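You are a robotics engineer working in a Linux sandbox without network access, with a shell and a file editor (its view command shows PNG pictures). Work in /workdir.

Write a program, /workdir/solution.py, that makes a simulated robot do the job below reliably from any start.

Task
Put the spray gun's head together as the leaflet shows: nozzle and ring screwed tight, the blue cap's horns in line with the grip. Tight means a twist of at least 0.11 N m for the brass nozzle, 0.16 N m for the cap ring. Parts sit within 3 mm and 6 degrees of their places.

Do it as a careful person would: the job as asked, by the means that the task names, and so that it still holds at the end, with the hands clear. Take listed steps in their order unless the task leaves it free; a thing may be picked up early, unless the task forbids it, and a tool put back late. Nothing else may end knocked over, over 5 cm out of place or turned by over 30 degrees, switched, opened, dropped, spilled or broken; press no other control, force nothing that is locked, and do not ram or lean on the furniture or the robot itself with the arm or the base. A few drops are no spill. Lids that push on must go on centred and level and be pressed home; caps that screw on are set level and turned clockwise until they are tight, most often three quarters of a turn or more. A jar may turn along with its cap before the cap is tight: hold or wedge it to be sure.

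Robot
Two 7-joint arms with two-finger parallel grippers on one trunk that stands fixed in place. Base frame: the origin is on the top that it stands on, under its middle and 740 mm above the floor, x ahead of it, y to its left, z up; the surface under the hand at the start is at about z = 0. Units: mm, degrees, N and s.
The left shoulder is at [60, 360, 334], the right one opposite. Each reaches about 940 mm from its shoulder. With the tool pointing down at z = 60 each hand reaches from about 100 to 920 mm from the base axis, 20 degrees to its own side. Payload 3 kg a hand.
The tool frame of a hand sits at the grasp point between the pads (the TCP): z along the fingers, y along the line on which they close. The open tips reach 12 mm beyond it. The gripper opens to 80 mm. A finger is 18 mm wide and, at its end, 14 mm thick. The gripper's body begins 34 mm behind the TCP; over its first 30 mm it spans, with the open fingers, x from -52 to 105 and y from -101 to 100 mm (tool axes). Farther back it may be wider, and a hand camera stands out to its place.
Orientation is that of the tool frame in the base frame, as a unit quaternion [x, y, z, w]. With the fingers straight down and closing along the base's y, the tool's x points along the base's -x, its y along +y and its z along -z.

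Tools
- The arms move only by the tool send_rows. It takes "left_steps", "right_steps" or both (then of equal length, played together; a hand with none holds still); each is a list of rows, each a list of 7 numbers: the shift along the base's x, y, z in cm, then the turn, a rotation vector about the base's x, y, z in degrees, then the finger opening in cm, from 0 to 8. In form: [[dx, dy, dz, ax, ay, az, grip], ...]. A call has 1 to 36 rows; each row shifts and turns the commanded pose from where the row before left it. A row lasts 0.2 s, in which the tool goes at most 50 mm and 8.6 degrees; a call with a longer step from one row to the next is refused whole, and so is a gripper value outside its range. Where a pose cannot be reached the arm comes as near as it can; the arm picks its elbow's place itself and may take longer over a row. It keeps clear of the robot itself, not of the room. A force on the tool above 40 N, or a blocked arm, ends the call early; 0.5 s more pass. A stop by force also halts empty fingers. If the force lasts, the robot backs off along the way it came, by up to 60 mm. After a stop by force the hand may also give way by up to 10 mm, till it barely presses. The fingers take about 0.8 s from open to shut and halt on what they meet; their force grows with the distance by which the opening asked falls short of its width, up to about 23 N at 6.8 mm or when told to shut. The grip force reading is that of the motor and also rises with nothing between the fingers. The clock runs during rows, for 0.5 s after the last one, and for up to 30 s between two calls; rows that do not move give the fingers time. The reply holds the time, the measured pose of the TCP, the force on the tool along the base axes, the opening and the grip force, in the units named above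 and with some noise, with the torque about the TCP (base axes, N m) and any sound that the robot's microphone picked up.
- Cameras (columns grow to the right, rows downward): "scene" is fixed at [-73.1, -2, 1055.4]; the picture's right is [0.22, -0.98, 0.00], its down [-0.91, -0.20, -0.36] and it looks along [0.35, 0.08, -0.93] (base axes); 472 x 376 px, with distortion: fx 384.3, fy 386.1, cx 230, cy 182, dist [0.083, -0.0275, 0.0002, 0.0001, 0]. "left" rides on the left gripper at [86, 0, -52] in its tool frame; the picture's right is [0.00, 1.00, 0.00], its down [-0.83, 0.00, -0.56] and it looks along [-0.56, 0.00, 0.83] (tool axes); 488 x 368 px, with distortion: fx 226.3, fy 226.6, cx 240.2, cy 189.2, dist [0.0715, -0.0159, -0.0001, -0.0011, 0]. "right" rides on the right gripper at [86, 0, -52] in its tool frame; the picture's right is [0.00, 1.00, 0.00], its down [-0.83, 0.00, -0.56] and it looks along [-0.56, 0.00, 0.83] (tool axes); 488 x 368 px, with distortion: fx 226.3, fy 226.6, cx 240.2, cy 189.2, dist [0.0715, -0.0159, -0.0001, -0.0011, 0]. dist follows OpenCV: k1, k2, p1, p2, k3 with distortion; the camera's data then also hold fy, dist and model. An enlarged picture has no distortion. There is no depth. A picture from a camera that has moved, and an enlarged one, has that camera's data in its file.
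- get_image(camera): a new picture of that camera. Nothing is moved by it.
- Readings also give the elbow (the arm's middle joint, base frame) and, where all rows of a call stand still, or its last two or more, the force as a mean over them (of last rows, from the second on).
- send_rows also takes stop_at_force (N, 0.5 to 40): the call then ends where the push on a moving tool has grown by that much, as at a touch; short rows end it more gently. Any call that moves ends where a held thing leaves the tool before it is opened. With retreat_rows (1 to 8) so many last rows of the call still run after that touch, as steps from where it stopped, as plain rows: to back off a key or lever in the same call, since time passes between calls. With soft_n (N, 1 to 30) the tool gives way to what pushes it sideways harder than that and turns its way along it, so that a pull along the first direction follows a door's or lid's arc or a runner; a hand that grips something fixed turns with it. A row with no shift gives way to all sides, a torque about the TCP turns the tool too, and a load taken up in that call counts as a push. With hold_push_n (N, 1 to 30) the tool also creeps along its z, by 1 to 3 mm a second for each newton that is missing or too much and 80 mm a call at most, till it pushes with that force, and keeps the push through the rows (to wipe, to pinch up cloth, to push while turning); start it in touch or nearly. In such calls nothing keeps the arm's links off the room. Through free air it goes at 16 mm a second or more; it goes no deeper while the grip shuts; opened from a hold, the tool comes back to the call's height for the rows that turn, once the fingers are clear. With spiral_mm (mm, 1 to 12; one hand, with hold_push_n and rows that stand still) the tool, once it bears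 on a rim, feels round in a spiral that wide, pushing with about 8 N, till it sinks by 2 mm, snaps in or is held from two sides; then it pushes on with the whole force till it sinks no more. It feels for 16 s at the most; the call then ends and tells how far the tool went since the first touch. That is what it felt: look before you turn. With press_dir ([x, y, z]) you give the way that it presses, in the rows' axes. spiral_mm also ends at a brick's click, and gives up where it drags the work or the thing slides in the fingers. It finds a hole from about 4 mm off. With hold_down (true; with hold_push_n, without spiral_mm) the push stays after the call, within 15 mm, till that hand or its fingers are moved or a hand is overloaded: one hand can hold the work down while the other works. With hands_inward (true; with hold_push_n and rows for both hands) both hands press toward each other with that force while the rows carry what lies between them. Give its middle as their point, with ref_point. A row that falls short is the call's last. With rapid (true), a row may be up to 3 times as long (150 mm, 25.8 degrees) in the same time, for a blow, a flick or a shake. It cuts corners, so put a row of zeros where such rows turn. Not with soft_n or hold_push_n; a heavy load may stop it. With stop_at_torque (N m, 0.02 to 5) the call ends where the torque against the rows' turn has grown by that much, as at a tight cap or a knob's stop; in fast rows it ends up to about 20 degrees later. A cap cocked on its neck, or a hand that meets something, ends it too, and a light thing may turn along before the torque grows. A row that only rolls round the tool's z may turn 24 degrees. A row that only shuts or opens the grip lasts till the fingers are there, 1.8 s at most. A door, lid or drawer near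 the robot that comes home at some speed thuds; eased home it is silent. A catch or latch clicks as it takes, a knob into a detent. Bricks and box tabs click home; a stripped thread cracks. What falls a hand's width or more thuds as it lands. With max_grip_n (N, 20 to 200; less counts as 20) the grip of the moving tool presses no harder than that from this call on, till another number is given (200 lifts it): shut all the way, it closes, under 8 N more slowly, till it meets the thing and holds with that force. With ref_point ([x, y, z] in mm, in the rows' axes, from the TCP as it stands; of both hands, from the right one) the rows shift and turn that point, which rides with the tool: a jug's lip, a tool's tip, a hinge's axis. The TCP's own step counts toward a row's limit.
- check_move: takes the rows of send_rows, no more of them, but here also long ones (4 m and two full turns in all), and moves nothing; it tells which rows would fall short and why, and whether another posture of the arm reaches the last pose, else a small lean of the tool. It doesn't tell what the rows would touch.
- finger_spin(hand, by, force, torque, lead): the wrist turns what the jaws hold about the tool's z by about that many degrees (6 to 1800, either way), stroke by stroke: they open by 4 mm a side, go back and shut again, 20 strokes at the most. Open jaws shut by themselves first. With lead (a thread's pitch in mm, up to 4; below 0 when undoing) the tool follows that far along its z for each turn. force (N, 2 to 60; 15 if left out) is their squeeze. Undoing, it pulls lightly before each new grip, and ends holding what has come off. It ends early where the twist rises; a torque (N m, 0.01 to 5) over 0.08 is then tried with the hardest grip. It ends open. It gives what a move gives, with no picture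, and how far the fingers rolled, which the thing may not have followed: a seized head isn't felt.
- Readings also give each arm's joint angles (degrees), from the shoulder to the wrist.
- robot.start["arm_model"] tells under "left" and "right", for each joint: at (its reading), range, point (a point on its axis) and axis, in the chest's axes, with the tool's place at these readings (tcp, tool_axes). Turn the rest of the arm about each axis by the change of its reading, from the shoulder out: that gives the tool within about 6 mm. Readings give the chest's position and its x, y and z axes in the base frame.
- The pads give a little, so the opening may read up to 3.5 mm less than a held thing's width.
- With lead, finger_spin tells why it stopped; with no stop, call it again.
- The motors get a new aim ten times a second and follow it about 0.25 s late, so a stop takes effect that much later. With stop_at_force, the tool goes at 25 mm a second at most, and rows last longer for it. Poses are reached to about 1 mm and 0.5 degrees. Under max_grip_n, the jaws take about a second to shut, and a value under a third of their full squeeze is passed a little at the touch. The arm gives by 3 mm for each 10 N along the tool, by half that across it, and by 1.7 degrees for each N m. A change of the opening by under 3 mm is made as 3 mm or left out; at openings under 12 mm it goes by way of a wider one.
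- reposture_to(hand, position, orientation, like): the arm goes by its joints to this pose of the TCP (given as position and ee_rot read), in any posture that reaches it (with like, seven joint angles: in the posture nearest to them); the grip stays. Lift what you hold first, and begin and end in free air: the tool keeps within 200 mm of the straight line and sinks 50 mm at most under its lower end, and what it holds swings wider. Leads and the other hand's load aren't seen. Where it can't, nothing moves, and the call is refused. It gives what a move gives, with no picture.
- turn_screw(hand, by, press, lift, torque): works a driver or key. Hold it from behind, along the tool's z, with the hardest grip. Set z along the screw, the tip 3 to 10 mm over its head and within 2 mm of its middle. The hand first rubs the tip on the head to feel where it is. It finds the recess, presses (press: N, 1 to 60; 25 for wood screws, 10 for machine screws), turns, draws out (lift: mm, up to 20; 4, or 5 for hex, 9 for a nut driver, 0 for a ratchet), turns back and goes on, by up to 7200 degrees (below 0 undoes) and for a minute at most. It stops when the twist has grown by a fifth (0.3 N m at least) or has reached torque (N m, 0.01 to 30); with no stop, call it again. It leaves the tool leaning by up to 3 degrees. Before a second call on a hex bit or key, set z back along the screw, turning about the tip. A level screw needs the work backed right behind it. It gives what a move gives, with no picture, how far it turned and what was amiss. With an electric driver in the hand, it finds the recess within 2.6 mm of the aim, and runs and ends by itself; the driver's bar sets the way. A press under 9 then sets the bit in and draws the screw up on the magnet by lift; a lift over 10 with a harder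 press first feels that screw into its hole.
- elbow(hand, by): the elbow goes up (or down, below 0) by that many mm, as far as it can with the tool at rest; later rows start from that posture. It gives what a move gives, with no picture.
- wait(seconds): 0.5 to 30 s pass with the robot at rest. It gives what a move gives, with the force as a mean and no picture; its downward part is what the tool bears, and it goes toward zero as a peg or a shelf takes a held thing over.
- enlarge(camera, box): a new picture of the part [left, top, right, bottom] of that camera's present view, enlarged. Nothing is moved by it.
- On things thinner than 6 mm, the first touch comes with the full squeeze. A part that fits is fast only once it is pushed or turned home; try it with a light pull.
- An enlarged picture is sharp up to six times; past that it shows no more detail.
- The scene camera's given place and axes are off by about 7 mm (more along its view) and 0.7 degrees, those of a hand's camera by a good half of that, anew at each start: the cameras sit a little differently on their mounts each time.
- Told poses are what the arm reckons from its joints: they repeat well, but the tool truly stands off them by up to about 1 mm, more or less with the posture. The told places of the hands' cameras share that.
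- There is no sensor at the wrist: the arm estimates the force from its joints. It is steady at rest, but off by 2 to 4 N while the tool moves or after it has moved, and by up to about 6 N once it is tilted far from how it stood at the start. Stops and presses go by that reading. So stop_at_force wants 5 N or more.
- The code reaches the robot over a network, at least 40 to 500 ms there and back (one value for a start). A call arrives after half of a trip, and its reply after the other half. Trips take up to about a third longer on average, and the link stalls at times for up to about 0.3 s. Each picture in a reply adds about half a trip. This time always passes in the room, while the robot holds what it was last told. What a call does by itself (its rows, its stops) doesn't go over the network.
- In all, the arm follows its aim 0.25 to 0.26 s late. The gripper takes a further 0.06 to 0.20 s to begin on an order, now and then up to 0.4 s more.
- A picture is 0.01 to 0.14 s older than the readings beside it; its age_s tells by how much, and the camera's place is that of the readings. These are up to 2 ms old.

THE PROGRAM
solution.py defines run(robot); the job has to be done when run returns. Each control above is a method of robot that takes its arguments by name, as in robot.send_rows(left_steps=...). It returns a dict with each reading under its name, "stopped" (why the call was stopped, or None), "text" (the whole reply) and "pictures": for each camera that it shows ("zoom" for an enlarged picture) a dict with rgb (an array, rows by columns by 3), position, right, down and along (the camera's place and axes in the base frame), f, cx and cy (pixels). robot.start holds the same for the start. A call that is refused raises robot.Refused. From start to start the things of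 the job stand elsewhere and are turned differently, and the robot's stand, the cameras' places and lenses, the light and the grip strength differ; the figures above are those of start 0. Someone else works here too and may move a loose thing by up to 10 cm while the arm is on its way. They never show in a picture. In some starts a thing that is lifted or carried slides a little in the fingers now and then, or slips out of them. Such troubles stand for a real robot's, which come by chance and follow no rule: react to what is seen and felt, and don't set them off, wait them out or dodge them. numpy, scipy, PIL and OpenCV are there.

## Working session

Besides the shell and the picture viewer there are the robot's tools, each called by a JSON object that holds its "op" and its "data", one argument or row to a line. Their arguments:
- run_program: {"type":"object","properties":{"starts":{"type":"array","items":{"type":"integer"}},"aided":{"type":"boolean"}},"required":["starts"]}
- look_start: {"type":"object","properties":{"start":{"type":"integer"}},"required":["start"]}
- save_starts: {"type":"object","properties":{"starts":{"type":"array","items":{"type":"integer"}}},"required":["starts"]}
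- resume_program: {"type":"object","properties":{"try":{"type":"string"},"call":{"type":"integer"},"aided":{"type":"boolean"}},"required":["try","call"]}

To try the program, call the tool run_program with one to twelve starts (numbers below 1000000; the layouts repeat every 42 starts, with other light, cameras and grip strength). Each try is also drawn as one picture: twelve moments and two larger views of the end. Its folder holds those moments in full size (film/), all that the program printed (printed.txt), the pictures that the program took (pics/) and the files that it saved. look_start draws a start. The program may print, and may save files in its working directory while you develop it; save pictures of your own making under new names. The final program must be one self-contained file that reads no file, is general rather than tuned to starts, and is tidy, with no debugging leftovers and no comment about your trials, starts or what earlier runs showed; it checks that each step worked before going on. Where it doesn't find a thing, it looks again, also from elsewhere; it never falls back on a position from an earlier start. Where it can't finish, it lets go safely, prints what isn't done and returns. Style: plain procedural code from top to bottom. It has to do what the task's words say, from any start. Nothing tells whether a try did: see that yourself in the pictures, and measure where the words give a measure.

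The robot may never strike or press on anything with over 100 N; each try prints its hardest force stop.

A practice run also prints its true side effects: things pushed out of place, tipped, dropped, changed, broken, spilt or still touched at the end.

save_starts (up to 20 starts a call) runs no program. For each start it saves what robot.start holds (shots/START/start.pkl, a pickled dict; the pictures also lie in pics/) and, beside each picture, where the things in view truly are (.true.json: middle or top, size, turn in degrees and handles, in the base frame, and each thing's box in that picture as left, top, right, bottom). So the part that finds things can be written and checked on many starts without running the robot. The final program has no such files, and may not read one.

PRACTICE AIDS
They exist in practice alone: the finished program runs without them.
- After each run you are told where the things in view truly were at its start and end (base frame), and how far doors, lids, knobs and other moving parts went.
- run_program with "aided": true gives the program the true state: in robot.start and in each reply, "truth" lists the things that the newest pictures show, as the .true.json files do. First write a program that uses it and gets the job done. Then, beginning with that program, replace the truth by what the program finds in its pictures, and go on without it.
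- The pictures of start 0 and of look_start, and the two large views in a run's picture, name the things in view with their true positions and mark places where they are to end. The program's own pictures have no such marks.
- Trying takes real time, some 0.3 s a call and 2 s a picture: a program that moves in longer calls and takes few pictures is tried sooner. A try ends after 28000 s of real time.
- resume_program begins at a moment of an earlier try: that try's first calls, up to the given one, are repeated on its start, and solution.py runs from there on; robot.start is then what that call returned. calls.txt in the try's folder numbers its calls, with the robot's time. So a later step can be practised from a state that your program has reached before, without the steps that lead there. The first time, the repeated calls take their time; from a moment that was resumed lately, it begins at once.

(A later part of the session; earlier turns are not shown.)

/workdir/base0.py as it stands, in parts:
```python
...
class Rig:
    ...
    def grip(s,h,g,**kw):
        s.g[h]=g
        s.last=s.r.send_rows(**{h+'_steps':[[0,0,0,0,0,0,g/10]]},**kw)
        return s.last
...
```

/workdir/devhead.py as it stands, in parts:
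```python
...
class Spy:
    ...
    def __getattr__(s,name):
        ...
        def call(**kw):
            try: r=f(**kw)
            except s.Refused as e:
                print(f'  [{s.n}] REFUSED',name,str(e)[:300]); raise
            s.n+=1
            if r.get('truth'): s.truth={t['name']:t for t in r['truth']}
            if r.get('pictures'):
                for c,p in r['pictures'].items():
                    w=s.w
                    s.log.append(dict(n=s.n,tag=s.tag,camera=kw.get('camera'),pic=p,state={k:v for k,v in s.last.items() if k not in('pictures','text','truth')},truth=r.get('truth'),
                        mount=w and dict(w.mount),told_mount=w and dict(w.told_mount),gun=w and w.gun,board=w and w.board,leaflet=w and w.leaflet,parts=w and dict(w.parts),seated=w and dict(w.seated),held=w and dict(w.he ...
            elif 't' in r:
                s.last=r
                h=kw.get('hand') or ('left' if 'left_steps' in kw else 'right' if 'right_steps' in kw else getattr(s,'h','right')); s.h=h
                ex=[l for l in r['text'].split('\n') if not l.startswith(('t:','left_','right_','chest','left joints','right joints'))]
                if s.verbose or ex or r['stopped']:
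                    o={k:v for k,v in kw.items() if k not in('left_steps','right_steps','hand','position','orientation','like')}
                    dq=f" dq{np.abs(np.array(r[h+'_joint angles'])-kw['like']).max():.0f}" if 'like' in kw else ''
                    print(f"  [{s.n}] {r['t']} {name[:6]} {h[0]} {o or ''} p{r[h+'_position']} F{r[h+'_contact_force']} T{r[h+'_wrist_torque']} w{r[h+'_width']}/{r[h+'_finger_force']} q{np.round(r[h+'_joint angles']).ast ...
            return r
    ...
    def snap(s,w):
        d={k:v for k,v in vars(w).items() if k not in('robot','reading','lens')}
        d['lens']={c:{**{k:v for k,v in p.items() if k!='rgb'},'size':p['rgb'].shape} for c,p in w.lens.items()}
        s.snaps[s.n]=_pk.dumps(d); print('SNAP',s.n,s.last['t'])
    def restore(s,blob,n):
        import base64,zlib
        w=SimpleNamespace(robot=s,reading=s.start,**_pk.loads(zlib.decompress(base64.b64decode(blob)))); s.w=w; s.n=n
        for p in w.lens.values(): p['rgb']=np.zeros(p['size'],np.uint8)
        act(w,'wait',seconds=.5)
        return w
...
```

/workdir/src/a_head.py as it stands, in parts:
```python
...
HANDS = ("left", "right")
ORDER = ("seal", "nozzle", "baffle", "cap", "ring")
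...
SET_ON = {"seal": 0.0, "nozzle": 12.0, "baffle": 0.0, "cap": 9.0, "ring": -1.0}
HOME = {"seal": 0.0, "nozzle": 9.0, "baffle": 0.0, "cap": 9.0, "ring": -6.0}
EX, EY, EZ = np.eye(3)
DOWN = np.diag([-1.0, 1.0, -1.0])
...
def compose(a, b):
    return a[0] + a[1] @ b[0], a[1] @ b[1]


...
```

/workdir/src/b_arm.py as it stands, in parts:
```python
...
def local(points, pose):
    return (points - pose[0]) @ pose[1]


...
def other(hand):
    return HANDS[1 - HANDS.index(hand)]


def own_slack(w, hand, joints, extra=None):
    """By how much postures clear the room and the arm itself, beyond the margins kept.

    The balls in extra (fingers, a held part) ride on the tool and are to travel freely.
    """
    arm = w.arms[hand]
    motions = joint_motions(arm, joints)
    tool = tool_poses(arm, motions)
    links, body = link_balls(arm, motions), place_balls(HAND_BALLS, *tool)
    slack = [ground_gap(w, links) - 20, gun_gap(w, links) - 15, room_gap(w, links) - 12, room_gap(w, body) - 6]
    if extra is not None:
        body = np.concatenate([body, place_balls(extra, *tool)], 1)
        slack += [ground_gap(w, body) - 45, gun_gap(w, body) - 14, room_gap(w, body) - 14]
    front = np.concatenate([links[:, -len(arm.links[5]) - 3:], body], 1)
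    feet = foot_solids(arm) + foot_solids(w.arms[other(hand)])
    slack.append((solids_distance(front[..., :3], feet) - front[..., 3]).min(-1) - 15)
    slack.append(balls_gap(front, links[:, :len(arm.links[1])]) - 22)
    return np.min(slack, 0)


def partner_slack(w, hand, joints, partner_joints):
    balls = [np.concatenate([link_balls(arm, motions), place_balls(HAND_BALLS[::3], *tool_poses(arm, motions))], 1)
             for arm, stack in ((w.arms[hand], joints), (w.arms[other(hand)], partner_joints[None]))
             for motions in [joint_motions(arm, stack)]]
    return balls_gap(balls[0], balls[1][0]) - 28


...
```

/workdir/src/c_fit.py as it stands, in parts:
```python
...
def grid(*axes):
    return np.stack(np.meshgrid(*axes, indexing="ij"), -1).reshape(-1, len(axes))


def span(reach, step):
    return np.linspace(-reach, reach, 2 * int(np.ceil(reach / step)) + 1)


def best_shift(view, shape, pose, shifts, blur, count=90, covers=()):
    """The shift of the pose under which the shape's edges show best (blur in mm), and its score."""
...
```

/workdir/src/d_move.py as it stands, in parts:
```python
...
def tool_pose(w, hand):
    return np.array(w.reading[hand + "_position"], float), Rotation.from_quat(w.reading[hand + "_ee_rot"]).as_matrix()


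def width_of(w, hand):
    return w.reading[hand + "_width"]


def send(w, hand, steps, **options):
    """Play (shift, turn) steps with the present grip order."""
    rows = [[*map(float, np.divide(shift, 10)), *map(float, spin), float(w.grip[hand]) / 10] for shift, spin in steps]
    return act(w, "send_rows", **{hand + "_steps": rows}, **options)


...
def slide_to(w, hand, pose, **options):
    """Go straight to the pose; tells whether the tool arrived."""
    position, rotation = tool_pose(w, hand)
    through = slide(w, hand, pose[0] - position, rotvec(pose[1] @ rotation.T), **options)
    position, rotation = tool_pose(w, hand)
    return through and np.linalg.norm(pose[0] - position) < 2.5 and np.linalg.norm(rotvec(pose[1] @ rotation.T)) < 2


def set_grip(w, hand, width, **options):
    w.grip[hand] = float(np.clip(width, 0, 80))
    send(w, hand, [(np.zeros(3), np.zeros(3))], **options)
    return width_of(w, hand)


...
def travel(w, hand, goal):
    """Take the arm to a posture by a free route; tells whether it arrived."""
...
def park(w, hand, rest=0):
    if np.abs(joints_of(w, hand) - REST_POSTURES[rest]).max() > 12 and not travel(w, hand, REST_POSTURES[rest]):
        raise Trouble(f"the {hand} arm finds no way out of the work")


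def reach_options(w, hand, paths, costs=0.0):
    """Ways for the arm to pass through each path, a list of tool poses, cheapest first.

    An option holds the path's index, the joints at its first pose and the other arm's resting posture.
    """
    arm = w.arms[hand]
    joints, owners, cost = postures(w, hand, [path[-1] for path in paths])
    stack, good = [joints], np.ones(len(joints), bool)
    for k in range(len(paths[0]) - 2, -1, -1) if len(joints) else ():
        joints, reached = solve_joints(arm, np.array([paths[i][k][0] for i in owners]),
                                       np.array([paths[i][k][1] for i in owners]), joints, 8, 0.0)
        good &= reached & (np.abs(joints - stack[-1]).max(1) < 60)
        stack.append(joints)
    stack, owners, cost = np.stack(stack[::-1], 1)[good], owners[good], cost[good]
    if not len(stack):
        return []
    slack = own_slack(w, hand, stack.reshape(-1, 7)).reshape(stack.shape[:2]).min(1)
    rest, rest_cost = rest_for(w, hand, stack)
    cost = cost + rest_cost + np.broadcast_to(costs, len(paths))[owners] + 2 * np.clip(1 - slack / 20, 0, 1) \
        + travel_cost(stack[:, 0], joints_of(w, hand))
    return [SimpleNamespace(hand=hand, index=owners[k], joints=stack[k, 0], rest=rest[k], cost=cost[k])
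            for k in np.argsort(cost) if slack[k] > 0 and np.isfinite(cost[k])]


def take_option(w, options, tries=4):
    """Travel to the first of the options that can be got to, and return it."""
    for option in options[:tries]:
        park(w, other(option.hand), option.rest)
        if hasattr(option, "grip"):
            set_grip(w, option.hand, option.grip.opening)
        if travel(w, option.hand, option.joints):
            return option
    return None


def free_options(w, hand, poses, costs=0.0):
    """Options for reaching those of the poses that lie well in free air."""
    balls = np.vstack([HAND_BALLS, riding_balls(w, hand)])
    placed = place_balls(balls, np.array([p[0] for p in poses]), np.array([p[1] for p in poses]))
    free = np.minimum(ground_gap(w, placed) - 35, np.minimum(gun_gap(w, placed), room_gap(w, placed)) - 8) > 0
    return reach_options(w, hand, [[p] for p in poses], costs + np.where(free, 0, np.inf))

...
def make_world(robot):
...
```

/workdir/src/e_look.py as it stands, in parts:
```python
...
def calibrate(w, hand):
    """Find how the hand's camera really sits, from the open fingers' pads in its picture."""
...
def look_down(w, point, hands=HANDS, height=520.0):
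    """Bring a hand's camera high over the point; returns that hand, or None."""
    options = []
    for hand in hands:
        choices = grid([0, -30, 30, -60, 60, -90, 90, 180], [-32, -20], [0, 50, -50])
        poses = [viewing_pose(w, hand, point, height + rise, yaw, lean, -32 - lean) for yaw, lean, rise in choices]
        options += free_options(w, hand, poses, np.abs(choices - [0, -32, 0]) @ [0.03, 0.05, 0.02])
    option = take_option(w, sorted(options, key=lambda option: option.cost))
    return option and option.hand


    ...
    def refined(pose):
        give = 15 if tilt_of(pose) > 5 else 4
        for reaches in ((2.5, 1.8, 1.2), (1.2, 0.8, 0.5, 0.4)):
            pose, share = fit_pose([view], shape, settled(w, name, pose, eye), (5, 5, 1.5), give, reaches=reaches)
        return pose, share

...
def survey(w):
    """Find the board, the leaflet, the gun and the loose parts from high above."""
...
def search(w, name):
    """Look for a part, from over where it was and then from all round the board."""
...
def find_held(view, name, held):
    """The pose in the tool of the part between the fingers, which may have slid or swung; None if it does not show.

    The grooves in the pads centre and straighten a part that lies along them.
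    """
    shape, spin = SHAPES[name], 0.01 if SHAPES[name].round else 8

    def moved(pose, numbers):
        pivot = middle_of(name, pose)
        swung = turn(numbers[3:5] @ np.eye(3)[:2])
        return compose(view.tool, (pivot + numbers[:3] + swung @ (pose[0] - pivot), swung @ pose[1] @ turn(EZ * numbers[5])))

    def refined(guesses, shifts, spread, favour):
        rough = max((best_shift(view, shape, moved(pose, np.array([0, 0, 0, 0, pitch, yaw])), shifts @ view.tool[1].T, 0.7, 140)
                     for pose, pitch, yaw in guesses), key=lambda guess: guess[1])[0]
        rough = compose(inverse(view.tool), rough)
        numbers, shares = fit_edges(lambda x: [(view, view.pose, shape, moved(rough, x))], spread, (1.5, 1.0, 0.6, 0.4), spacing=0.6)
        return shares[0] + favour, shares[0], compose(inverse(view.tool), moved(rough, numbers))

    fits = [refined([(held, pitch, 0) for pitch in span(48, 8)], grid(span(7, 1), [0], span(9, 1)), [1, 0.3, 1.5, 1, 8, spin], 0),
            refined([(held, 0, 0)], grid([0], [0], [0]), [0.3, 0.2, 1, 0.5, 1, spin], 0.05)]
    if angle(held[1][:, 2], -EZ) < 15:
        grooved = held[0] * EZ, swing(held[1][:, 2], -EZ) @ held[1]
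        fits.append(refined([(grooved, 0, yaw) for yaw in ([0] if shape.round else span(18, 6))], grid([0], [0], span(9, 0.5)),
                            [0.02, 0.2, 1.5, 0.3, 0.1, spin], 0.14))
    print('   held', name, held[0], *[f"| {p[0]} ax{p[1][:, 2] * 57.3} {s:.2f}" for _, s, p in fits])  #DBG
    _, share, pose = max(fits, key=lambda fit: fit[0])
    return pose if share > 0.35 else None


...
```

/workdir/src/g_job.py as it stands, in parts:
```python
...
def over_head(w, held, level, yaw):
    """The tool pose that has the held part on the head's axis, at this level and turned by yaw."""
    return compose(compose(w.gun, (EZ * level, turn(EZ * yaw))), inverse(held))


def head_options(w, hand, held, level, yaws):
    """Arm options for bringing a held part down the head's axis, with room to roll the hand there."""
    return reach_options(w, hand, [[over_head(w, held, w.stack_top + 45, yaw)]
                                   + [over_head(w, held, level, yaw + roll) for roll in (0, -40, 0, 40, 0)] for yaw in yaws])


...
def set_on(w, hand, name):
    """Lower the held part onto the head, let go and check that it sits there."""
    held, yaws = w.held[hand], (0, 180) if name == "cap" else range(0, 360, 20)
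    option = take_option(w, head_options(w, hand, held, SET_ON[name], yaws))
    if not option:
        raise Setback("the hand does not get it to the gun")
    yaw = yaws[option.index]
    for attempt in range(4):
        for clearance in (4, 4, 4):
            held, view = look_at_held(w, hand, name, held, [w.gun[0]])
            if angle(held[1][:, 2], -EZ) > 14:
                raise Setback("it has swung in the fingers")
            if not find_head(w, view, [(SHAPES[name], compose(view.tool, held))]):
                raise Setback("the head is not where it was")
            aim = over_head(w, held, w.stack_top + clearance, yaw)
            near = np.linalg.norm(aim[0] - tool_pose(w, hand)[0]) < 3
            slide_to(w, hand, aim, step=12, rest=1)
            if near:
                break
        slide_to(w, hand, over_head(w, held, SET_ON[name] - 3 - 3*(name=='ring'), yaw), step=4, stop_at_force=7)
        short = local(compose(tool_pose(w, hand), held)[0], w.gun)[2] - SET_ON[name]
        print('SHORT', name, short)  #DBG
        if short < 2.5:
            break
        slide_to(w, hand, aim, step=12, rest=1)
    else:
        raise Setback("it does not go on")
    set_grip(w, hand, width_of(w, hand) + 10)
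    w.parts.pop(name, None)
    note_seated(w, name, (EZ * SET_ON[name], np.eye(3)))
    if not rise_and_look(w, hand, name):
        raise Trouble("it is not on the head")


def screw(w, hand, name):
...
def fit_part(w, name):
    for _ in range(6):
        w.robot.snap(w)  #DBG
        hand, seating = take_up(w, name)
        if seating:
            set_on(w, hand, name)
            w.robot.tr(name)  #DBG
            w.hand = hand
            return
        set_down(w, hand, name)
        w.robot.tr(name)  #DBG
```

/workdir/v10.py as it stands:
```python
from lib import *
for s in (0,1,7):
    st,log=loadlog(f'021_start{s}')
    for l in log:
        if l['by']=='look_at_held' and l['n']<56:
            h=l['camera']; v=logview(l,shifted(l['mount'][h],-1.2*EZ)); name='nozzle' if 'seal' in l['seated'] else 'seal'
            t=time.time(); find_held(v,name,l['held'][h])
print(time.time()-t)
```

```bash
cd /workdir && cat > ed.py <<'E'
def sub(f,a,b,cnt=1):
    f='/workdir/src/'+f; s=open(f).read(); assert a in s,(f,a); open(f,'w').write(s.replace(a,b,cnt))
def redef(f,name,new):
    """replace a top-level def"""
    import re
    f='/workdir/src/'+f; s=open(f).read(); a=s.index('def '+name+'(')
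    m=re.search(r'\n\n\n(?=\S)',s[a:]); b=a+m.start() if m else len(s.rstrip('\n'))
    open(f,'w').write(s[:a]+new.strip('\n')+s[b:])
E
python3 - <<'E'
from ed import *
sub('b_arm.py','front[..., 3]).min(-1) - 15)','front[..., 3]).min(-1) - 32)')
sub('b_arm.py','balls[1][0]) - 28','balls[1][0]) - 45')
sub('d_move.py','+ 2 * np.clip(1 - slack / 20, 0, 1)','+ 5 * np.clip(1 - slack / 25, 0, 1) ** 2')
sub('e_look.py','''    def refined(guesses, shifts, spread, favour):
        rough = max((best_shift(view, shape, moved(pose, np.array([0, 0, 0, 0, pitch, yaw])), shifts @ view.tool[1].T, 0.7, 140)
                     for pose, pitch, yaw in guesses), key=lambda guess: guess[1])[0]
        rough''','''    def refined(pose, pitches, yaws, shifts, spread, favour):
        rough = max((best_shift(view, shape, moved(pose, np.array([0, 0, 0, 0, pitch, yaw])), shifts @ view.tool[1].T, 0.7, 140)
                     for pitch in pitches for yaw in yaws), key=lambda guess: guess[1])[0]
        rough''')
sub('e_look.py','''    fits = [refined([(held, pitch, 0) for pitch in span(48, 8)], grid(span(7, 1), [0], span(9, 1)), [1, 0.3, 1.5, 1, 8, spin], 0),
            refined([(held, 0, 0)], grid([0], [0], [0]), [0.3, 0.2, 1, 0.5, 1, spin], 0.05)]
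''','''    fits = [refined(held, pitch + span(8, 8), [0], grid(span(7, 0.7), [0], span(9, 0.7)), [1, 0.3, 1.5, 1, 8, spin], 0)
            for pitch in span(48, 24)]
    fits.append(refined(held, [0], [0], np.zeros((1, 3)), [0.5, 0.2, 1, 0.7, 2, spin], 0.03))
''')
sub('e_look.py','''        fits.append(refined([(grooved, 0, yaw) for yaw in ([0] if shape.round else span(18, 6))], grid([0], [0], span(9, 0.5)),
                            [0.02, 0.2, 1.5, 0.3, 0.1, spin], 0.14))
    print('   held', name, held[0], *[f"| {p[0]} ax{p[1][:, 2] * 57.3} {s:.2f}" for _, s, p in fits])  #DBG
''','''        fits.append(refined(grooved, [0], [0] if shape.round else span(18, 6), grid([0], [0], span(9, 0.5)),
                            [0.02, 0.2, 1.5, 0.3, 0.1, spin], 0.08))
    print('   held', name, held[0], *[f"| {p[0]} ax{p[1][:2, 2] * 57.3} y{np.degrees(np.arctan2(p[1][1,0],p[1][1,1])):.0f} {s:.2f}" for _, s, p in (max(fits[:5], key=lambda f: f[0]), *fits[5:])])  #DBG
''')
redef('d_move.py','take_option','''
def take_option(w, options, tries=4):
    """Travel to the first of the options that can be got to, and return it."""
    tried = []
    for option in options:
        if any(option.hand == old.hand and np.abs(option.joints - old.joints).max() < 25 for old in tried):
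            continue
        park(w, other(option.hand), option.rest)
        if hasattr(option, "grip"):
            set_grip(w, option.hand, option.grip.opening)
        if travel(w, option.hand, option.joints):
            return option
        tried.append(option)
        if len(tried) == tries:
            break
    return None
''')
sub('a_head.py','EX, EY, EZ =','''# The height of a part's lower face at which it meets its tightest place on the way down.
ENTRY = {"seal": 16.0, "nozzle": 16.0, "baffle": 20.0, "cap": 20.0, "ring": 15.0}
EX, EY, EZ =''')
sub('d_move.py','def set_grip(','''def settle_at(w, hand, pose, **options):
    """Go to the pose and take out what the arm stays off it; tells whether nothing stopped it."""
    for _ in range(4):
        slide_to(w, hand, pose, step=8, **options)
        if w.reading["stopped"] or np.linalg.norm((pose[0] - tool_pose(w, hand)[0]) * [1, 1, 0.3]) < 0.35:
            break
    return not w.reading["stopped"]


def set_grip(''')
sub('g_job.py','''        slide_to(w, hand, over_head(w, held, SET_ON[name] - 3 - 3*(name=='ring'), yaw), step=4, stop_at_force=7)
        short = local(compose(tool_pose(w, hand), held)[0], w.gun)[2] - SET_ON[name]
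        print('SHORT', name, short)  #DBG
''','''        if settle_at(w, hand, over_head(w, held, ENTRY[name] + 2.5, yaw), stop_at_force=7):
            slide_to(w, hand, over_head(w, held, SET_ON[name] - 3 - 3*(name=='ring'), yaw), step=4, stop_at_force=7)
        short = local(compose(tool_pose(w, hand), held)[0], w.gun)[2] - SET_ON[name]
        print('SHORT', name, short)  #DBG
        if short > 2.5:
            send(w, hand, [(np.zeros(3), np.zeros(3))] * 4, hold_push_n=6, spiral_mm=3)
            short = local(compose(tool_pose(w, hand), held)[0], w.gun)[2] - SET_ON[name]
            print('SHORT', name, short)  #DBG
''')
sub('g_job.py','''    set_grip(w, hand, width_of(w, hand) + 10)
    w.parts.pop''','''    w.robot.snap(w)  #DBG
    set_grip(w, hand, width_of(w, hand) + 10)
    w.parts.pop''')
sub('g_job.py','for roll in (0, -40, 0, 40, 0)]','for roll in rolls]')
sub('g_job.py','def head_options(w, hand, held, level, yaws):','def head_options(w, hand, held, level, yaws, rolls=(0, -40, 0, 40, 0)):')
sub('g_job.py','head_options(w, hand, held, SET_ON[name], yaws))','head_options(w, hand, held, SET_ON[name], yaws, (0,) if name == "cap" else (0, -40, 0, 40, 0)))')
s=open('/workdir/devhead.py').read()
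s=s.replace("if k not in('robot','reading','lens')}","if k not in('robot','reading','lens')}; d['reading']={k:v for k,v in w.reading.items() if k not in('pictures','truth','arm_model')}").replace("robot=s,reading=s.start,**","robot=s,**").replace("'left joints','right joints'","'left joints','right joints','head pan'")
open('/workdir/devhead.py','w').write(s)
E
python3 v10.py | cut -c1-200
cat > e9.py <<'E'
def job(robot):
    w=make_world(robot); robot.w=w
    for h in HANDS: print(calibrate(w,h))
    survey(w)
    held=(EZ*13,DOWN)
    costs={h:[o.cost for o in head_options(w,h,held,0,range(0,360,40))][:1] for h in HANDS}; print(costs)
    w.fitters=[h for h in HANDS if costs[h]]
    for name in ORDER:
        fit_part(w,name); robot.snap(w)
        if name in('nozzle','ring'): screw(w,w.hand,name)
E
./mk.sh e9.py False
```

```text
   held seal [ 0.  0. 14.] | [-0.12 -0.05 12.83] ax[ 0.5  -0.01] y120 0.72 | [-0.23 -0.05 12.9 ] ax[ 0.55 -0.  ] y120 0.72 | [-0.   -0.05 12.79] ax[ 0.04 -0.01] y120 0.72
   held seal [-0.84 -0.05 14.55] | [ 0.06 -0.08 12.84] ax[0.25 0.01] y120 0.73 | [-0.27 -0.07 13.04] ax[0.49 0.02] y120 0.73 | [-0.   -0.07 12.89] ax[0.03 0.  ] y120 0.73
   held seal [-1.67 -0.04 15.13] | [-0.24 -0.05 12.99] ax[0.49 0.06] y120 0.71 | [-1.63 -0.01 14.86] ax[-3.19  0.24] y120 0.53 | [-0.   -0.04 12.87] ax[0.04 0.01] y120 0.71
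   held seal [-2.07  0.   15.35] | [-0.72  0.06 12.68] ax[ 5.76 -0.76] y120 0.68 | [-2.29 -0.02 14.87] ax[0.97 0.22] y120 0.53 | [ 0.   -0.13 13.3 ] ax[-0.01  0.03] y120 0.50
   held seal [-1.73 -0.   14.68] | [-0.36  0.04 12.42] ax[ 4.88 -0.73] y120 0.72 | [-1.93 -0.02 14.52] ax[0.5  0.13] y120 0.55 | [-0.   -0.02 12.39] ax[ 0.07 -0.01] y120 0.50
   held seal [ 0.  0. 14.] | [-0.53  0.09 12.84] ax[ 0.85 -0.07] y-60 0.77 | [-0.17  0.01 12.99] ax[-1.19  0.21] y-60 0.54 | [-0.    0.1  12.53] ax[ 0.05 -0.03] y-60 0.75
   held seal [-0.68  0.05 14.22] | [ 0.53  0.1  12.23] ax[ 0.18 -0.16] y-60 0.72 | [-0.3   0.08 12.79] ax[ 0.67 -0.13] y-60 0.72 | [-0.    0.08 12.62] ax[ 0.06 -0.01] y-60 0.72
   held seal [-0.82  0.1  14.33] | [ 0.05  0.12 12.53] ax[ 0.44 -0.21] y-60 0.73 | [-1.09  0.08 14.3 ] ax[-3.44 -0.2 ] y-60 0.56 | [-0.    0.09 12.6 ] ax[ 0.05 -0.04] y-60 0.73
   held seal [-2.61  0.06 15.55] | [-0.1   0.11 12.5 ] ax[ 1.69 -0.11] y-60 0.73 | [-2.34 -0.04 15.14] ax[-2.08  0.23] y-60 0.56 | [-0.    0.09 12.5 ] ax[0.09 0.02] y-60 0.70
   held seal [-2.68  0.05 15.47] | [-0.36 -0.01 12.59] ax[2.74 0.19] y-60 0.72 | [-2.53 -0.06 15.18] ax[-0.99  0.2 ] y-60 0.53 | [-0.    0.01 12.4 ] ax[0.07 0.02] y-60 0.63
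   held seal [-2.76 -0.04 15.44] | [-0.29 -0.01 12.52] ax[2.89 0.2 ] y-60 0.69 | [-1.73 -0.06 13.46] ax[3.8  0.16] y-60 0.70 | [-0.    0.   12.39] ax[0.06 0.03] y-60 0.60
   held seal [ 0.  0. 14.] | [-0.31  0.1  12.82] ax[ 0.33 -0.04] y-75 0.76 | [-0.3   0.1  12.82] ax[0.26 0.01] y-75 0.73 | [-0.    0.1  12.62] ax[ 0.02 -0.01] y-75 0.76
   held seal [-0.75  0.11 14.31] | [-0.36  0.06 12.97] ax[ 0.55 -0.18] y-75 0.62 | [-0.68  0.06 13.2 ] ax[ 0.69 -0.18] y-75 0.63 | [-0.    0.05 12.75] ax[ 0.03 -0.05] y-75 0.62
   held seal [-1.04  0.06 14.64] | [-0.22  0.05 12.84] ax[ 0.49 -0.02] y-75 0.67 | [-1.45  0.05 14.79] ax[-3.33 -0.22] y-75 0.53 | [-0.    0.05 12.72] ax[ 0.04 -0.02] y-75 0.67
   held nozzle [ 0. 12.  8.] | [-5.35 12.19 11.34] ax[  0.  -57.3] y-145 0.55 | [-0.38 11.84  7.08] ax[  0.  -57.3] y75 0.63
   held nozzle [-0.37 11.83  8.26] | [-4.42 11.52 10.6 ] ax[  0.07 -57.29] y-150 0.61 | [-0.46 11.82  7.21] ax[  0.  -57.3] y75 0.60
0.24073457717895508
```

{"op": "run_program", "data": {
  "starts": [0,1,3,7],
  "aided": true
}}

```text
start 0: the program ran to its end; ended at 392 s after 180 calls; force stops 0; side effects: gun ring is still touched; picture: runs/023_start0/film.png
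truly, at the start (base frame, mm): nozzle seal middle [126.0, 202.0, 5.0], turned 111.0 degrees; air baffle middle [347.0, 354.0, 14.0], turned -132.0 degrees; air cap middle [349.0, -98.0, 27.0], turned -94.0 degrees; brass nozzle middle [257.0, -148.0, 18.0], turned -125.0 degrees; cap ring middle [121.0, -20.0, 11.0], turned 41.0 degrees; spray gun leaflet middle [537.0, 7.0, 133.0], turned -94.0 degrees
truly, at the end (base frame, mm): air baffle middle [260.0, 96.0, 154.0], turned 146.0 degrees; air cap middle [260.0, 96.0, 176.0], turned -104.0 degrees; brass nozzle middle [260.0, 95.0, 170.0], turned -126.0 degrees; cap ring middle [255.0, 101.0, 207.0], turned 42.0 degrees; spray gun middle [260.0, 114.0, 93.0], turned -90.0 degrees; spray gun work board middle [280.0, 100.0, 5.0], turned -90.0 degrees; spray gun leaflet middle [537.0, 7.0, 133.0], turned -94.0 degrees
<run_path>.Setback: it does not go on

start 1: the program ran to its end; ended at 580 s after 232 calls; force stops 0; side effects: none; picture: runs/023_start1/film.png
truly, at the start (base frame, mm): nozzle seal middle [162.0, 167.0, 5.0], turned -140.0 degrees; air baffle middle [227.0, 272.0, 14.0], turned -13.0 degrees; air cap middle [360.0, -210.0, 27.0], turned 84.0 degrees; brass nozzle middle [204.0, -85.0, 10.0], turned 95.0 degrees; cap ring middle [394.0, -293.0, 16.0], turned -145.0 degrees; spray gun leaflet middle [588.0, -115.0, 133.0], turned -91.0 degrees; spray gun middle [310.0, 13.0, 93.0], turned -90.0 degrees
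truly, at the end (base frame, mm): nozzle seal middle [310.0, -5.0, 153.0], turned 49.0 degrees; air baffle middle [310.0, -6.0, 154.0], turned -5.0 degrees; air cap middle [310.0, -6.0, 176.0], turned 89.0 degrees; brass nozzle middle [310.0, -5.0, 170.0], turned -172.0 degrees; cap ring middle [310.0, -5.0, 154.0], turned -131.0 degrees; spray gun middle [310.0, 13.0, 93.0], turned -90.0 degrees; spray gun work board middle [330.0, 0.0, 5.0], turned -90.0 degrees; spray gun leaflet middle [588.0, -115.0, 133.0], turned -91.0 degrees

start 3: the program ran to its end; ended at 20 s after 18 calls; force stops 0; side effects: none; picture: runs/023_start3/film.png
truly, at the start (base frame, mm): air baffle middle [340.0, 246.0, 14.0], turned -116.0 degrees; air cap middle [152.0, -29.0, 23.0], turned 26.0 degrees; brass nozzle middle [240.0, -252.0, 9.0], turned 55.0 degrees; cap ring middle [292.0, -244.0, 16.0], turned 93.0 degrees; spray gun leaflet middle [529.0, 87.0, 133.0], turned -87.0 degrees; spray gun middle [260.0, 63.0, 93.0], turned -90.0 degrees; spray gun work board middle [280.0, 50.0, 5.0], turned -90.0 degrees
truly, at the end (base frame, mm): nozzle seal middle [153.0, 203.0, 5.0], turned 72.0 degrees; air baffle middle [340.0, 246.0, 14.0], turned -116.0 degrees; air cap middle [152.0, -29.0, 23.0], turned 26.0 degrees; brass nozzle middle [240.0, -252.0, 9.0], turned 55.0 degrees; cap ring middle [292.0, -244.0, 16.0], turned 93.0 degrees; spray gun middle [260.0, 63.0, 93.0], turned -90.0 degrees; spray gun leaflet middle [529.0, 87.0, 133.0], turned -87.0 degrees; spray gun work board middle [280.0, 50.0, 5.0], turned -90.0 degrees
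<run_path>.Setback: no hand gets at it

start 7: the program ran to its end; ended at 111 s after 93 calls; force stops 0; side effects: none; picture: runs/023_start7/film.png
truly, at the start (base frame, mm): nozzle seal middle [252.0, 217.0, 14.0], turned -79.0 degrees; air baffle middle [289.0, 297.0, 5.0], turned -144.0 degrees; air cap middle [303.0, -318.0, 14.0], turned 170.0 degrees; brass nozzle middle [231.0, -99.0, 18.0], turned 4.0 degrees; cap ring middle [456.0, 76.0, 17.0], turned 37.0 degrees; spray gun leaflet middle [613.0, -56.0, 133.0], turned -93.0 degrees; spray gun middle [310.0, 13.0, 93.0], turned -90.0 degrees; spray gun work board middle [330.0, 0.0, 5.0], turned -90.0 degrees
truly, at the end (base frame, mm): nozzle seal middle [310.0, -5.0, 154.0], turned -76.0 degrees; air baffle middle [289.0, 297.0, 5.0], turned -144.0 degrees; air cap middle [303.0, -318.0, 14.0], turned 170.0 degrees; brass nozzle middle [231.0, -99.0, 18.0], turned 4.0 degrees; spray gun middle [310.0, 13.0, 93.0], turned -90.0 degrees; spray gun work board middle [330.0, 0.0, 5.0], turned -90.0 degrees; spray gun leaflet middle [613.0, -56.0, 133.0], turned -93.0 degrees
<run_path>.Setback: no hand gets at it
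```

```bash
cd /workdir && cat > lg.sh <<'E'
#!/bin/bash
# lg.sh run from-pattern to-pattern : condensed log
sed -n "/${2:-.}/,/${3:-ZZZ}/p" runs/$1/dbg.txt | sed -E 's/ q\[[^]]*\]//; s/ T\[[^,]*,[^,]*,/ Tz[/; s/stop_at_force/saf/; s/ +/ /g; s/send_r //; s/'"'"'//g' | cut -c1-${W:-190}
E
chmod +x lg.sh; ./lg.sh 023_start1 | grep -E "GRIP|SHORT|DOWN|finger|TRUTH|on gun|spiral|SNAP|REFUS" | cut -c1-260
```

```text
SNAP 17 10.3
GRIP seal right True [124.9 112.7 15.1] [ 0. 0. -1.] [-0.3 1. -0. ] [ 0. 0. 13.] 0.6
SHORT seal 16.633147051765082
 [52] 87.9 r {hold_push_n: 6, spiral_mm: 3} p[308.2, -5.6, 172.7] F[0.0, -1.6, 0.3] Tz[ 0.37] w17.4/24.7 stopped in row 4 (right hand): it sank and bears again, or is held from two sides; th
SHORT seal 9.733160596105689
SHORT seal 13.84469386663375
 [63] 104.0 r {hold_push_n: 6, spiral_mm: 3} p[306.2, -6.7, 164.0] F[-2.1, -0.6, 0.8] Tz[ 0.14] w17.4/24.8 stopped in row 4 (right hand): it sank and bears again, or is held from two sides; 
SHORT seal 0.5629920753063363
SNAP 63 104.0
 on gun seal [-0.2 -0.2 0.7] [-0.4 -1.8 -0. ] 0.7
 TRUTH nozzle seal [310.0, -5.0, 154.0] yaw -126.0 tilt 0 [149.0, 158.0]
SNAP 66 106.7
SNAP 66 106.7
GRIP nozzle left False [198.1 -85.5 14.5] [-0. -0. -1.] [-0.1 1. 0. ] [5.2 0. 6.8] 14.1
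DOWN nozzle [153.7 -78.7 10.1] 89.80350172240374
 TRUTH nozzle seal [310.0, -5.0, 154.0] yaw -126.0 tilt 0 [149.0, 158.0]
 TRUTH brass nozzle [154.0, -95.0, 8.0] yaw 0.0 tilt 119 [-6.0, 22.0]
SNAP 88 164.8
GRIP nozzle left False [154.7 -88.4 15.7] [ 0. -0.2 -1. ] [ 1. 0. -0.] [-7.9 0. 10. ] 2.4
DOWN nozzle [ 278.7 -215.6 22.7] 18.62262899293105
 TRUTH nozzle seal [310.0, -5.0, 154.0] yaw -126.0 tilt 0 [149.0, 158.0]
 TRUTH brass nozzle [279.0, -201.0, 18.0] yaw -1.0 tilt 90 [9.0, 28.0]
SNAP 107 204.1
GRIP nozzle left False [ 279.4 -200.3 25.8] [ 0. 0.6 -0.8] [ 1. -0. 0.] [ 2.5 0. 12.4] 5.0
DOWN nozzle [ 278.7 -214.5 12.8] 19.289384331358022
 TRUTH nozzle seal [310.0, -5.0, 154.0] yaw -126.0 tilt 0 [149.0, 158.0]
 TRUTH brass nozzle [279.0, -217.0, 21.0] yaw -177.0 tilt 0 [9.0, 33.0]
SNAP 123 239.2
GRIP nozzle left True [ 277.9 -218. 22.7] [-0. 0. -1.] [-0.9 -0.5 0. ] [ 0. 0. 13.2] 0.6
SHORT nozzle 2.5902995600024052
 [143] 273.5 l {hold_push_n: 6, spiral_mm: 3} p[311.2, -5.1, 173.4] F[-2.0, 0.1, 1.2] Tz[ -0.08] w18.3/24.3 stopped in row 4 (left hand): it sank and bears again, or is held from two sides; 
SHORT nozzle -0.5139425545673859
SNAP 143 273.5
 on gun nozzle [-0.3 0.1 12. ] [ 1. 1.2 -0. ] 0.68
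 TRUTH nozzle seal [311.0, -5.0, 154.0] yaw -126.0 tilt 0 [149.0, 158.0]
 TRUTH brass nozzle [310.0, -5.0, 173.0] yaw -110.0 tilt 0 [161.0, 185.0]
SNAP 146 276.4
 [148] 338.8 finger l {by: 1800, force: 15, torque: 0.14, lead: 1.0} p[309.8, -5.0, 169.6] F[-0.2, 1.2, 0.4] Tz[ 0.01] w29.5/0.0 [fingers rolled: 960.0, strokes: 6]
 TRUTH nozzle seal [310.0, -5.0, 154.0] yaw 51.0 tilt 0 [149.0, 158.0]
 TRUTH air baffle [227.0, 272.0, 14.0] yaw -13.0 tilt 0 [9.0, 18.0]
 TRUTH air cap [360.0, -210.0, 27.0] yaw 84.0 tilt 0 [9.0, 45.0]
 TRUTH brass nozzle [310.0, -5.0, 170.0] yaw 11.0 tilt 0 [158.0, 182.0]
 TRUTH cap ring [394.0, -293.0, 16.0] yaw -145.0 tilt 17 [-3.0, 35.0]
 on gun nozzle [-0. 0.1 9.7] [ 1.2 0.4 -0. ] 0.83
 TRUTH nozzle seal [310.0, -5.0, 154.0] yaw 51.0 tilt 0 [149.0, 158.0]
 TRUTH air baffle [227.0, 272.0, 14.0] yaw -13.0 tilt 0 [9.0, 18.0]
 TRUTH air cap [360.0, -210.0, 27.0] yaw 84.0 tilt 0 [9.0, 45.0]
 TRUTH brass nozzle [310.0, -5.0, 170.0] yaw 11.0 tilt 0 [158.0, 182.0]
 TRUTH cap ring [394.0, -293.0, 16.0] yaw -145.0 tilt 17 [-3.0, 35.0]
 [152] 369.1 finger l {by: 1800, force: 15, torque: 0.14, lead: 1.0} p[310.3, -5.4, 170.4] F[-1.6, -0.6, -0.1] Tz[ -0.16] w29.3/0.2 the twist at the wrist rose to the torque asked for [finge
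 TRUTH nozzle seal [310.0, -5.0, 153.0] yaw 49.0 tilt 0 [149.0, 158.0]
 TRUTH air baffle [227.0, 272.0, 14.0] yaw -13.0 tilt 0 [9.0, 18.0]
 TRUTH air cap [360.0, -210.0, 27.0] yaw 84.0 tilt 0 [9.0, 45.0]
 TRUTH brass nozzle [310.0, -5.0, 170.0] yaw -172.0 tilt 0 [158.0, 182.0]
 TRUTH cap ring [394.0, -293.0, 16.0] yaw -145.0 tilt 17 [-3.0, 35.0]
 on gun nozzle [0. 0. 9.3] [ 1. 0.9 -0. ] 0.8
 TRUTH nozzle seal [310.0, -5.0, 153.0] yaw 49.0 tilt 0 [149.0, 158.0]
 TRUTH air baffle [227.0, 272.0, 14.0] yaw -13.0 tilt 0 [9.0, 18.0]
 TRUTH air cap [360.0, -210.0, 27.0] yaw 84.0 tilt 0 [9.0, 45.0]
 TRUTH brass nozzle [310.0, -5.0, 170.0] yaw -172.0 tilt 0 [158.0, 182.0]
 TRUTH cap ring [394.0, -293.0, 16.0] yaw -145.0 tilt 17 [-3.0, 35.0]
SNAP 154 370.5
GRIP baffle right True [226. 270.3 22.2] [-0. 0. -1.] [ 0. -1. -0.] [ 0. 0. 14.] 1.4
SHORT baffle 19.321087336520222
 [175] 409.9 r {hold_push_n: 6, spiral_mm: 3} p[309.5, -5.4, 173.3] F[0.8, -0.6, 1.2] Tz[ 0.36] w31.9/25.0 stopped in row 4 (right hand): it sank and bears again, or is held from two sides; 
SHORT baffle 10.222839871737673
SHORT baffle -0.2722672844313177
SNAP 180 417.7
 on gun baffle [ 0.5 -0.5 0.7] [-0.2 0.3 -0. ] 0.81
 TRUTH air baffle [310.0, -6.0, 154.0] yaw -5.0 tilt 0 [149.0, 158.0]
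SNAP 183 420.6
SNAP 183 420.6
GRIP cap left True [ 360.7 -210.3 25.1] [-0. 0. -1.] [ 0.5 0.9 -0. ] [ 0. 0. 16.8] 0.0
SHORT cap -0.4847923273803225
SNAP 203 460.6
 on gun cap [-0.3 -0.4 8.8] [ 0. 0.5 -0.3] 0.74
 TRUTH air cap [310.0, -6.0, 176.0] yaw 90.0 tilt 0 [158.0, 194.0]
 TRUTH cap ring [394.0, -293.0, 16.0] yaw -145.0 tilt 17 [-3.0, 35.0]
SNAP 206 463.3
SNAP 206 463.3
GRIP ring left True [ 394.6 -296.4 26.4] [ 0. 0.3 -1. ] [0.7 0.7 0.2] [ 0. 0. 20.8] 0.6
SHORT ring -0.6594624687196364
SNAP 225 497.4
 on gun ring [ 0.1 -0.2 -1.3] [-0.7 0.4 -0. ] 0.69
 TRUTH cap ring [310.0, -5.0, 158.0] yaw -134.0 tilt 0 [147.0, 169.0]
SNAP 228 500.1
 [230] 577.8 finger l {by: 1800, force: 15, torque: 0.2, lead: 1.5} p[310.7, -4.6, 164.6] F[-0.9, 0.3, 0.6] Tz[ -0.07] w66.2/0.1 the twist at the wrist rose to the torque asked for [fingers 
 TRUTH air baffle [310.0, -6.0, 154.0] yaw -5.0 tilt 0 [149.0, 158.0]
 TRUTH air cap [310.0, -6.0, 176.0] yaw 89.0 tilt 0 [158.0, 194.0]
 TRUTH cap ring [310.0, -5.0, 154.0] yaw -131.0 tilt 0 [143.0, 164.0]
 on gun ring [ 1.1 1.4 -5.9] [-0.6 0.6 -0. ] 0.71
 TRUTH air baffle [310.0, -6.0, 154.0] yaw -5.0 tilt 0 [149.0, 158.0]
 TRUTH air cap [310.0, -6.0, 176.0] yaw 89.0 tilt 0 [158.0, 194.0]
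 TRUTH cap ring [310.0, -5.0, 154.0] yaw -131.0 tilt 0 [143.0, 164.0]
```

```bash
cd /workdir && ./lg.sh 023_start0 | grep -E "GRIP|SHORT|DOWN|finger|on gun|spiral|SNAP|REFUS" | head -40;  W=260 ./lg.sh 023_start0 "GRIP ring" | head -34
```

```text
SNAP 17 7.4
GRIP seal right True [126.9 201.7 14.6] [-0. 0. -1.] [-1. 0. 0.] [ 0. 0. 13.] 0.6
SHORT seal 7.9375463303501625
 [37] 46.7 r {hold_push_n: 6, spiral_mm: 3} p[259.7, 94.3, 162.4] F[-0.4, 0.5, 2.0] Tz[ 0.1] w18.2/23.4 stopped in row 4 (right hand): it sank and bears again, or is held from two sides; the
SHORT seal 0.23753221517763753
SNAP 37 46.7
 on gun seal [ 0.1 -0.6 0.2] [ 0. -2.3 -0. ] 0.71
SNAP 40 49.0
SNAP 40 49.0
GRIP nozzle left False [ 258. -149.1 26.2] [ 0.2 -0.1 -1. ] [ 0.6 0.8 -0. ] [-6.6 0. 9.2] 4.4
DOWN nozzle [ 231.2 -110.8 14.3] 28.791116657908578
SNAP 63 95.5
GRIP nozzle left True [ 231.7 -110.9 23.1] [ 0. -0. -1.] [ 0.9 0.5 -0. ] [ 0. 0. 13.8] 0.7
SHORT nozzle -0.09893288766636665
SNAP 83 120.2
 on gun nozzle [ 0.4 -0.1 11.9] [ 0.2 -1.2 0. ] 0.75
SNAP 86 122.5
 [88] 194.2 finger l {by: 1800, force: 15, torque: 0.14, lead: 1.0} p[259.9, 95.0, 171.6] F[1.8, -1.0, 1.0] Tz[ -0.04] w29.3/0.0 the twist at the wrist rose to the torque asked for [fingers 
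 on gun nozzle [ 0.1 -0. 9.5] [ 0.6 1.3 -0. ] 0.79
SNAP 90 195.4
GRIP baffle right True [347.3 355.5 22.4] [ 0. 0. -1.] [-0.9 -0.5 -0. ] [ 0. 0. 14.] 1.3
SHORT baffle 19.001599395305792
 [115] 236.9 r {hold_push_n: 6, spiral_mm: 3} p[262.1, 96.2, 162.3] F[-0.2, 0.2, 1.4] Tz[ 0.0] w30.8/22.5 stopped in row 4 (right hand): it sank and bears again, or is held from two sides; t
SHORT baffle -0.8984734319432558
SNAP 115 236.9
 on gun baffle [-0.4 0. -0.7] [ 0.5 -0.5 -0. ] 0.81
SNAP 118 239.3
SNAP 118 239.3
GRIP cap left True [348.7 -98. 25.2] [-0. 0. -1.] [0.3 1. 0. ] [ 0. 0. 16.8] 0.0
SHORT cap -0.7105809887509338
SNAP 141 275.6
 on gun cap [-2.2 -0.3 8.8] [0.2 0.7 0.7] 0.78
SNAP 144 277.9
SNAP 144 277.9
GRIP ring left True [122.6 -19. 21.8] [-0.1 0.1 -1. ] [-0.5 -0.9 -0. ] [ 1.4 0. 21.7] 4.8
SHORT ring 26.927014525699924
 [162] 322.6 l {hold_push_n: 6, spiral_mm: 3} p[257.5, 98.1, 196.9] F[-2.1, 1.4, 8.6] Tz[ -0.17] w42.6/22.9 [the left tool went since the first touch: [2.1, -0.4, -0.3]]
SHORT ring 26.425754470214066
SHORT ring 25.0334193886688
 [169] 346.3 l {hold_push_n: 6, spiral_mm: 3} p[255.8, 95.1, 196.8] F[2.2, 2.4, 5.3] Tz[ -0.08] w42.6/22.9 [the left tool went since the first touch: [-1.6, -2.1, -0.2]]
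GRIP ring left True [122.6 -19. 21.8] [-0.1 0.1 -1. ] [-0.5 -0.9 -0. ] [ 1.4 0. 21.7] 4.8
 [150] 289.7 l p[126.9, -22.2, 71.5] F[0.2, 1.4, 1.6] Tz[ 0.1] w58.9/0.1 
 [151] 292.9 l {saf: 12} p[122.9, -18.0, 21.5] F[0.3, -0.5, 2.2] Tz[ 0.04] w58.9/0.0 
 [152] 294.6 l p[122.9, -18.0, 21.6] F[0.1, -0.4, 2.1] Tz[ 0.04] w42.6/23.4 
 [153] 296.1 l p[122.8, -17.8, 72.2] F[0.5, 0.3, -2.0] Tz[ -0.16] w42.6/23.4 
 held ring [ 1.4 0. 21.7] | [ 1.4 -0. 21.8] ax[-6.4 -0. ] y-150 0.80 | [ 1.4 -0.1 21.8] ax[-6.4 -0. ] y-150 0.80 | [-0. -0.3 19.6] ax[0. 0.4] y-150 0.39
 [155] 298.0 repost l p[122.7, -18.1, 122.9] F[1.1, -0.5, -0.5] Tz[ -0.25] w42.6/22.8 dq1 
 [156] 299.6 repost l p[262.0, 95.2, 259.7] F[0.7, -0.7, 0.4] Tz[ -0.14] w42.6/22.8 dq0 
 held ring [ 1.4 -0.1 21.8] | [ 1.5 -0. 21.8] ax[-6.5 -0.1] y-150 0.75 | [ 1.5 -0. 21.8] ax[-6.5 -0.1] y-150 0.75 | [ 0. 0.1 19.8] ax[-0. 0.1] y-150 0.32
 head [255.1 98.9 149. ] [-6.3 3.6 0.5] [62.1]
 [158] 301.8 l p[256.7, 98.3, 219.5] F[0.3, 1.6, 2.3] Tz[ 0.19] w42.6/23.4 
 held ring [ 1.5 -0. 21.8] | [ 1.5 -0. 21.8] ax[-6.5 -0.1] y-150 0.75 | [ 1.5 -0. 21.8] ax[-6.5 -0.1] y-150 0.75 | [ 0. 0.2 19.7] ax[-0. -0.] y-150 0.31
 head [254.3 99.4 149.6] [-0.8 0.5 0.6] [56.]
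 [160] 303.4 l p[254.4, 98.6, 219.7] F[0.5, 1.1, 1.3] Tz[ -0.05] w42.6/23.0 
 [161] 305.4 l {saf: 7} p[255.9, 98.1, 197.4] F[0.9, -0.3, 2.6] Tz[ -0.1] w42.6/22.8 stopped in row 4 (left hand): the force on the tool changed by as much as was asked; the commanded pose now lies on the rows line, as far along as the tool got ["stopped in ro
SHORT ring 26.927014525699924
 [162] 322.6 l {hold_push_n: 6, spiral_mm: 3} p[257.5, 98.1, 196.9] F[-2.1, 1.4, 8.6] Tz[ -0.17] w42.6/22.9 [the left tool went since the first touch: [2.1, -0.4, -0.3]]
SHORT ring 26.425754470214066
 [163] 323.9 l p[254.4, 99.0, 217.4] F[0.6, 1.1, -1.6] Tz[ -0.12] w42.6/23.2 
 held ring [ 1.5 -0. 21.8] | [ 1.7 0.1 21.7] ax[-7.4 -0.3] y-150 0.76 | [ 1.8 0.1 21.7] ax[-7.5 -0.3] y-150 0.77 | [ 0. 0.1 19.3] ax[-0. 0.] y-150 0.31
 head [255.1 99.4 150.4] [ 0.8 -0. 0.8] [55.]
 [165] 325.5 l p[256.0, 99.6, 220.9] F[2.2, 3.1, -0.3] Tz[ -0.2] w42.6/23.0 
 held ring [ 1.8 0.1 21.7] | [ 1.8 0.1 21.7] ax[-7.5 -0.3] y-150 0.77 | [ 1.8 0.1 21.7] ax[-7.5 -0.3] y-150 0.77 | [ 0. 0. 19.3] ax[-0.1 0.1] y-150 0.30
 head [256.2 99.1 151.4] [ 1.1 -0.3 1. ] [60.7]
 [167] 327.1 l p[257.6, 98.5, 222.0] F[1.4, 0.7, -0.2] Tz[ -0.27] w42.6/22.9 
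 [168] 329.1 l {saf: 7} p[257.1, 97.0, 197.2] F[3.3, -1.1, 2.0] Tz[ -0.09] w42.6/22.9 stopped in row 4 (left hand): the force on the tool changed by as much as was asked; the commanded pose now lies on the rows line, as far along as the tool got ["stopped in r
SHORT ring 25.0334193886688
 [169] 346.3 l {hold_push_n: 6, spiral_mm: 3} p[255.8, 95.1, 196.8] F[2.2, 2.4, 5.3] Tz[ -0.08] w42.6/22.9 [the left tool went since the first touch: [-1.6, -2.1, -0.2]]
SHORT ring 24.626544026761874
 [170] 347.8 l p[256.7, 98.8, 220.0] F[1.2, -0.6, 0.7] Tz[ -0.26] w42.6/22.4 
 held ring [ 1.8 0.1 21.7] | [ 1.8 0.1 21.7] ax[-7.8 -0.3] y-150 0.77 | [ 1.8 0.1 21.7] ax[-7.8 -0.3] y-150 0.77 | [ 0. -0.1 19.1] ax[-0.1 0.2] y-150 0.31
 head [255.6 99.3 151.2] [-0.5 0.2 -0.3] [62.2]
 [172] 349.4 l p[256.6, 99.0, 221.5] F[0.8, 0.9, -0.2] Tz[ -0.26] w42.6/23.1 
 [173] 351.4 l {saf: 7} p[257.2, 98.0, 197.2] F[1.1, 1.3, 0.5] Tz[ -0.07] w42.6/23.1 stopped in row 4 (left hand): the force on the tool changed by as much as was asked; the commanded pose now lies on the rows line, as far along as the tool got ["stopped in ro
```

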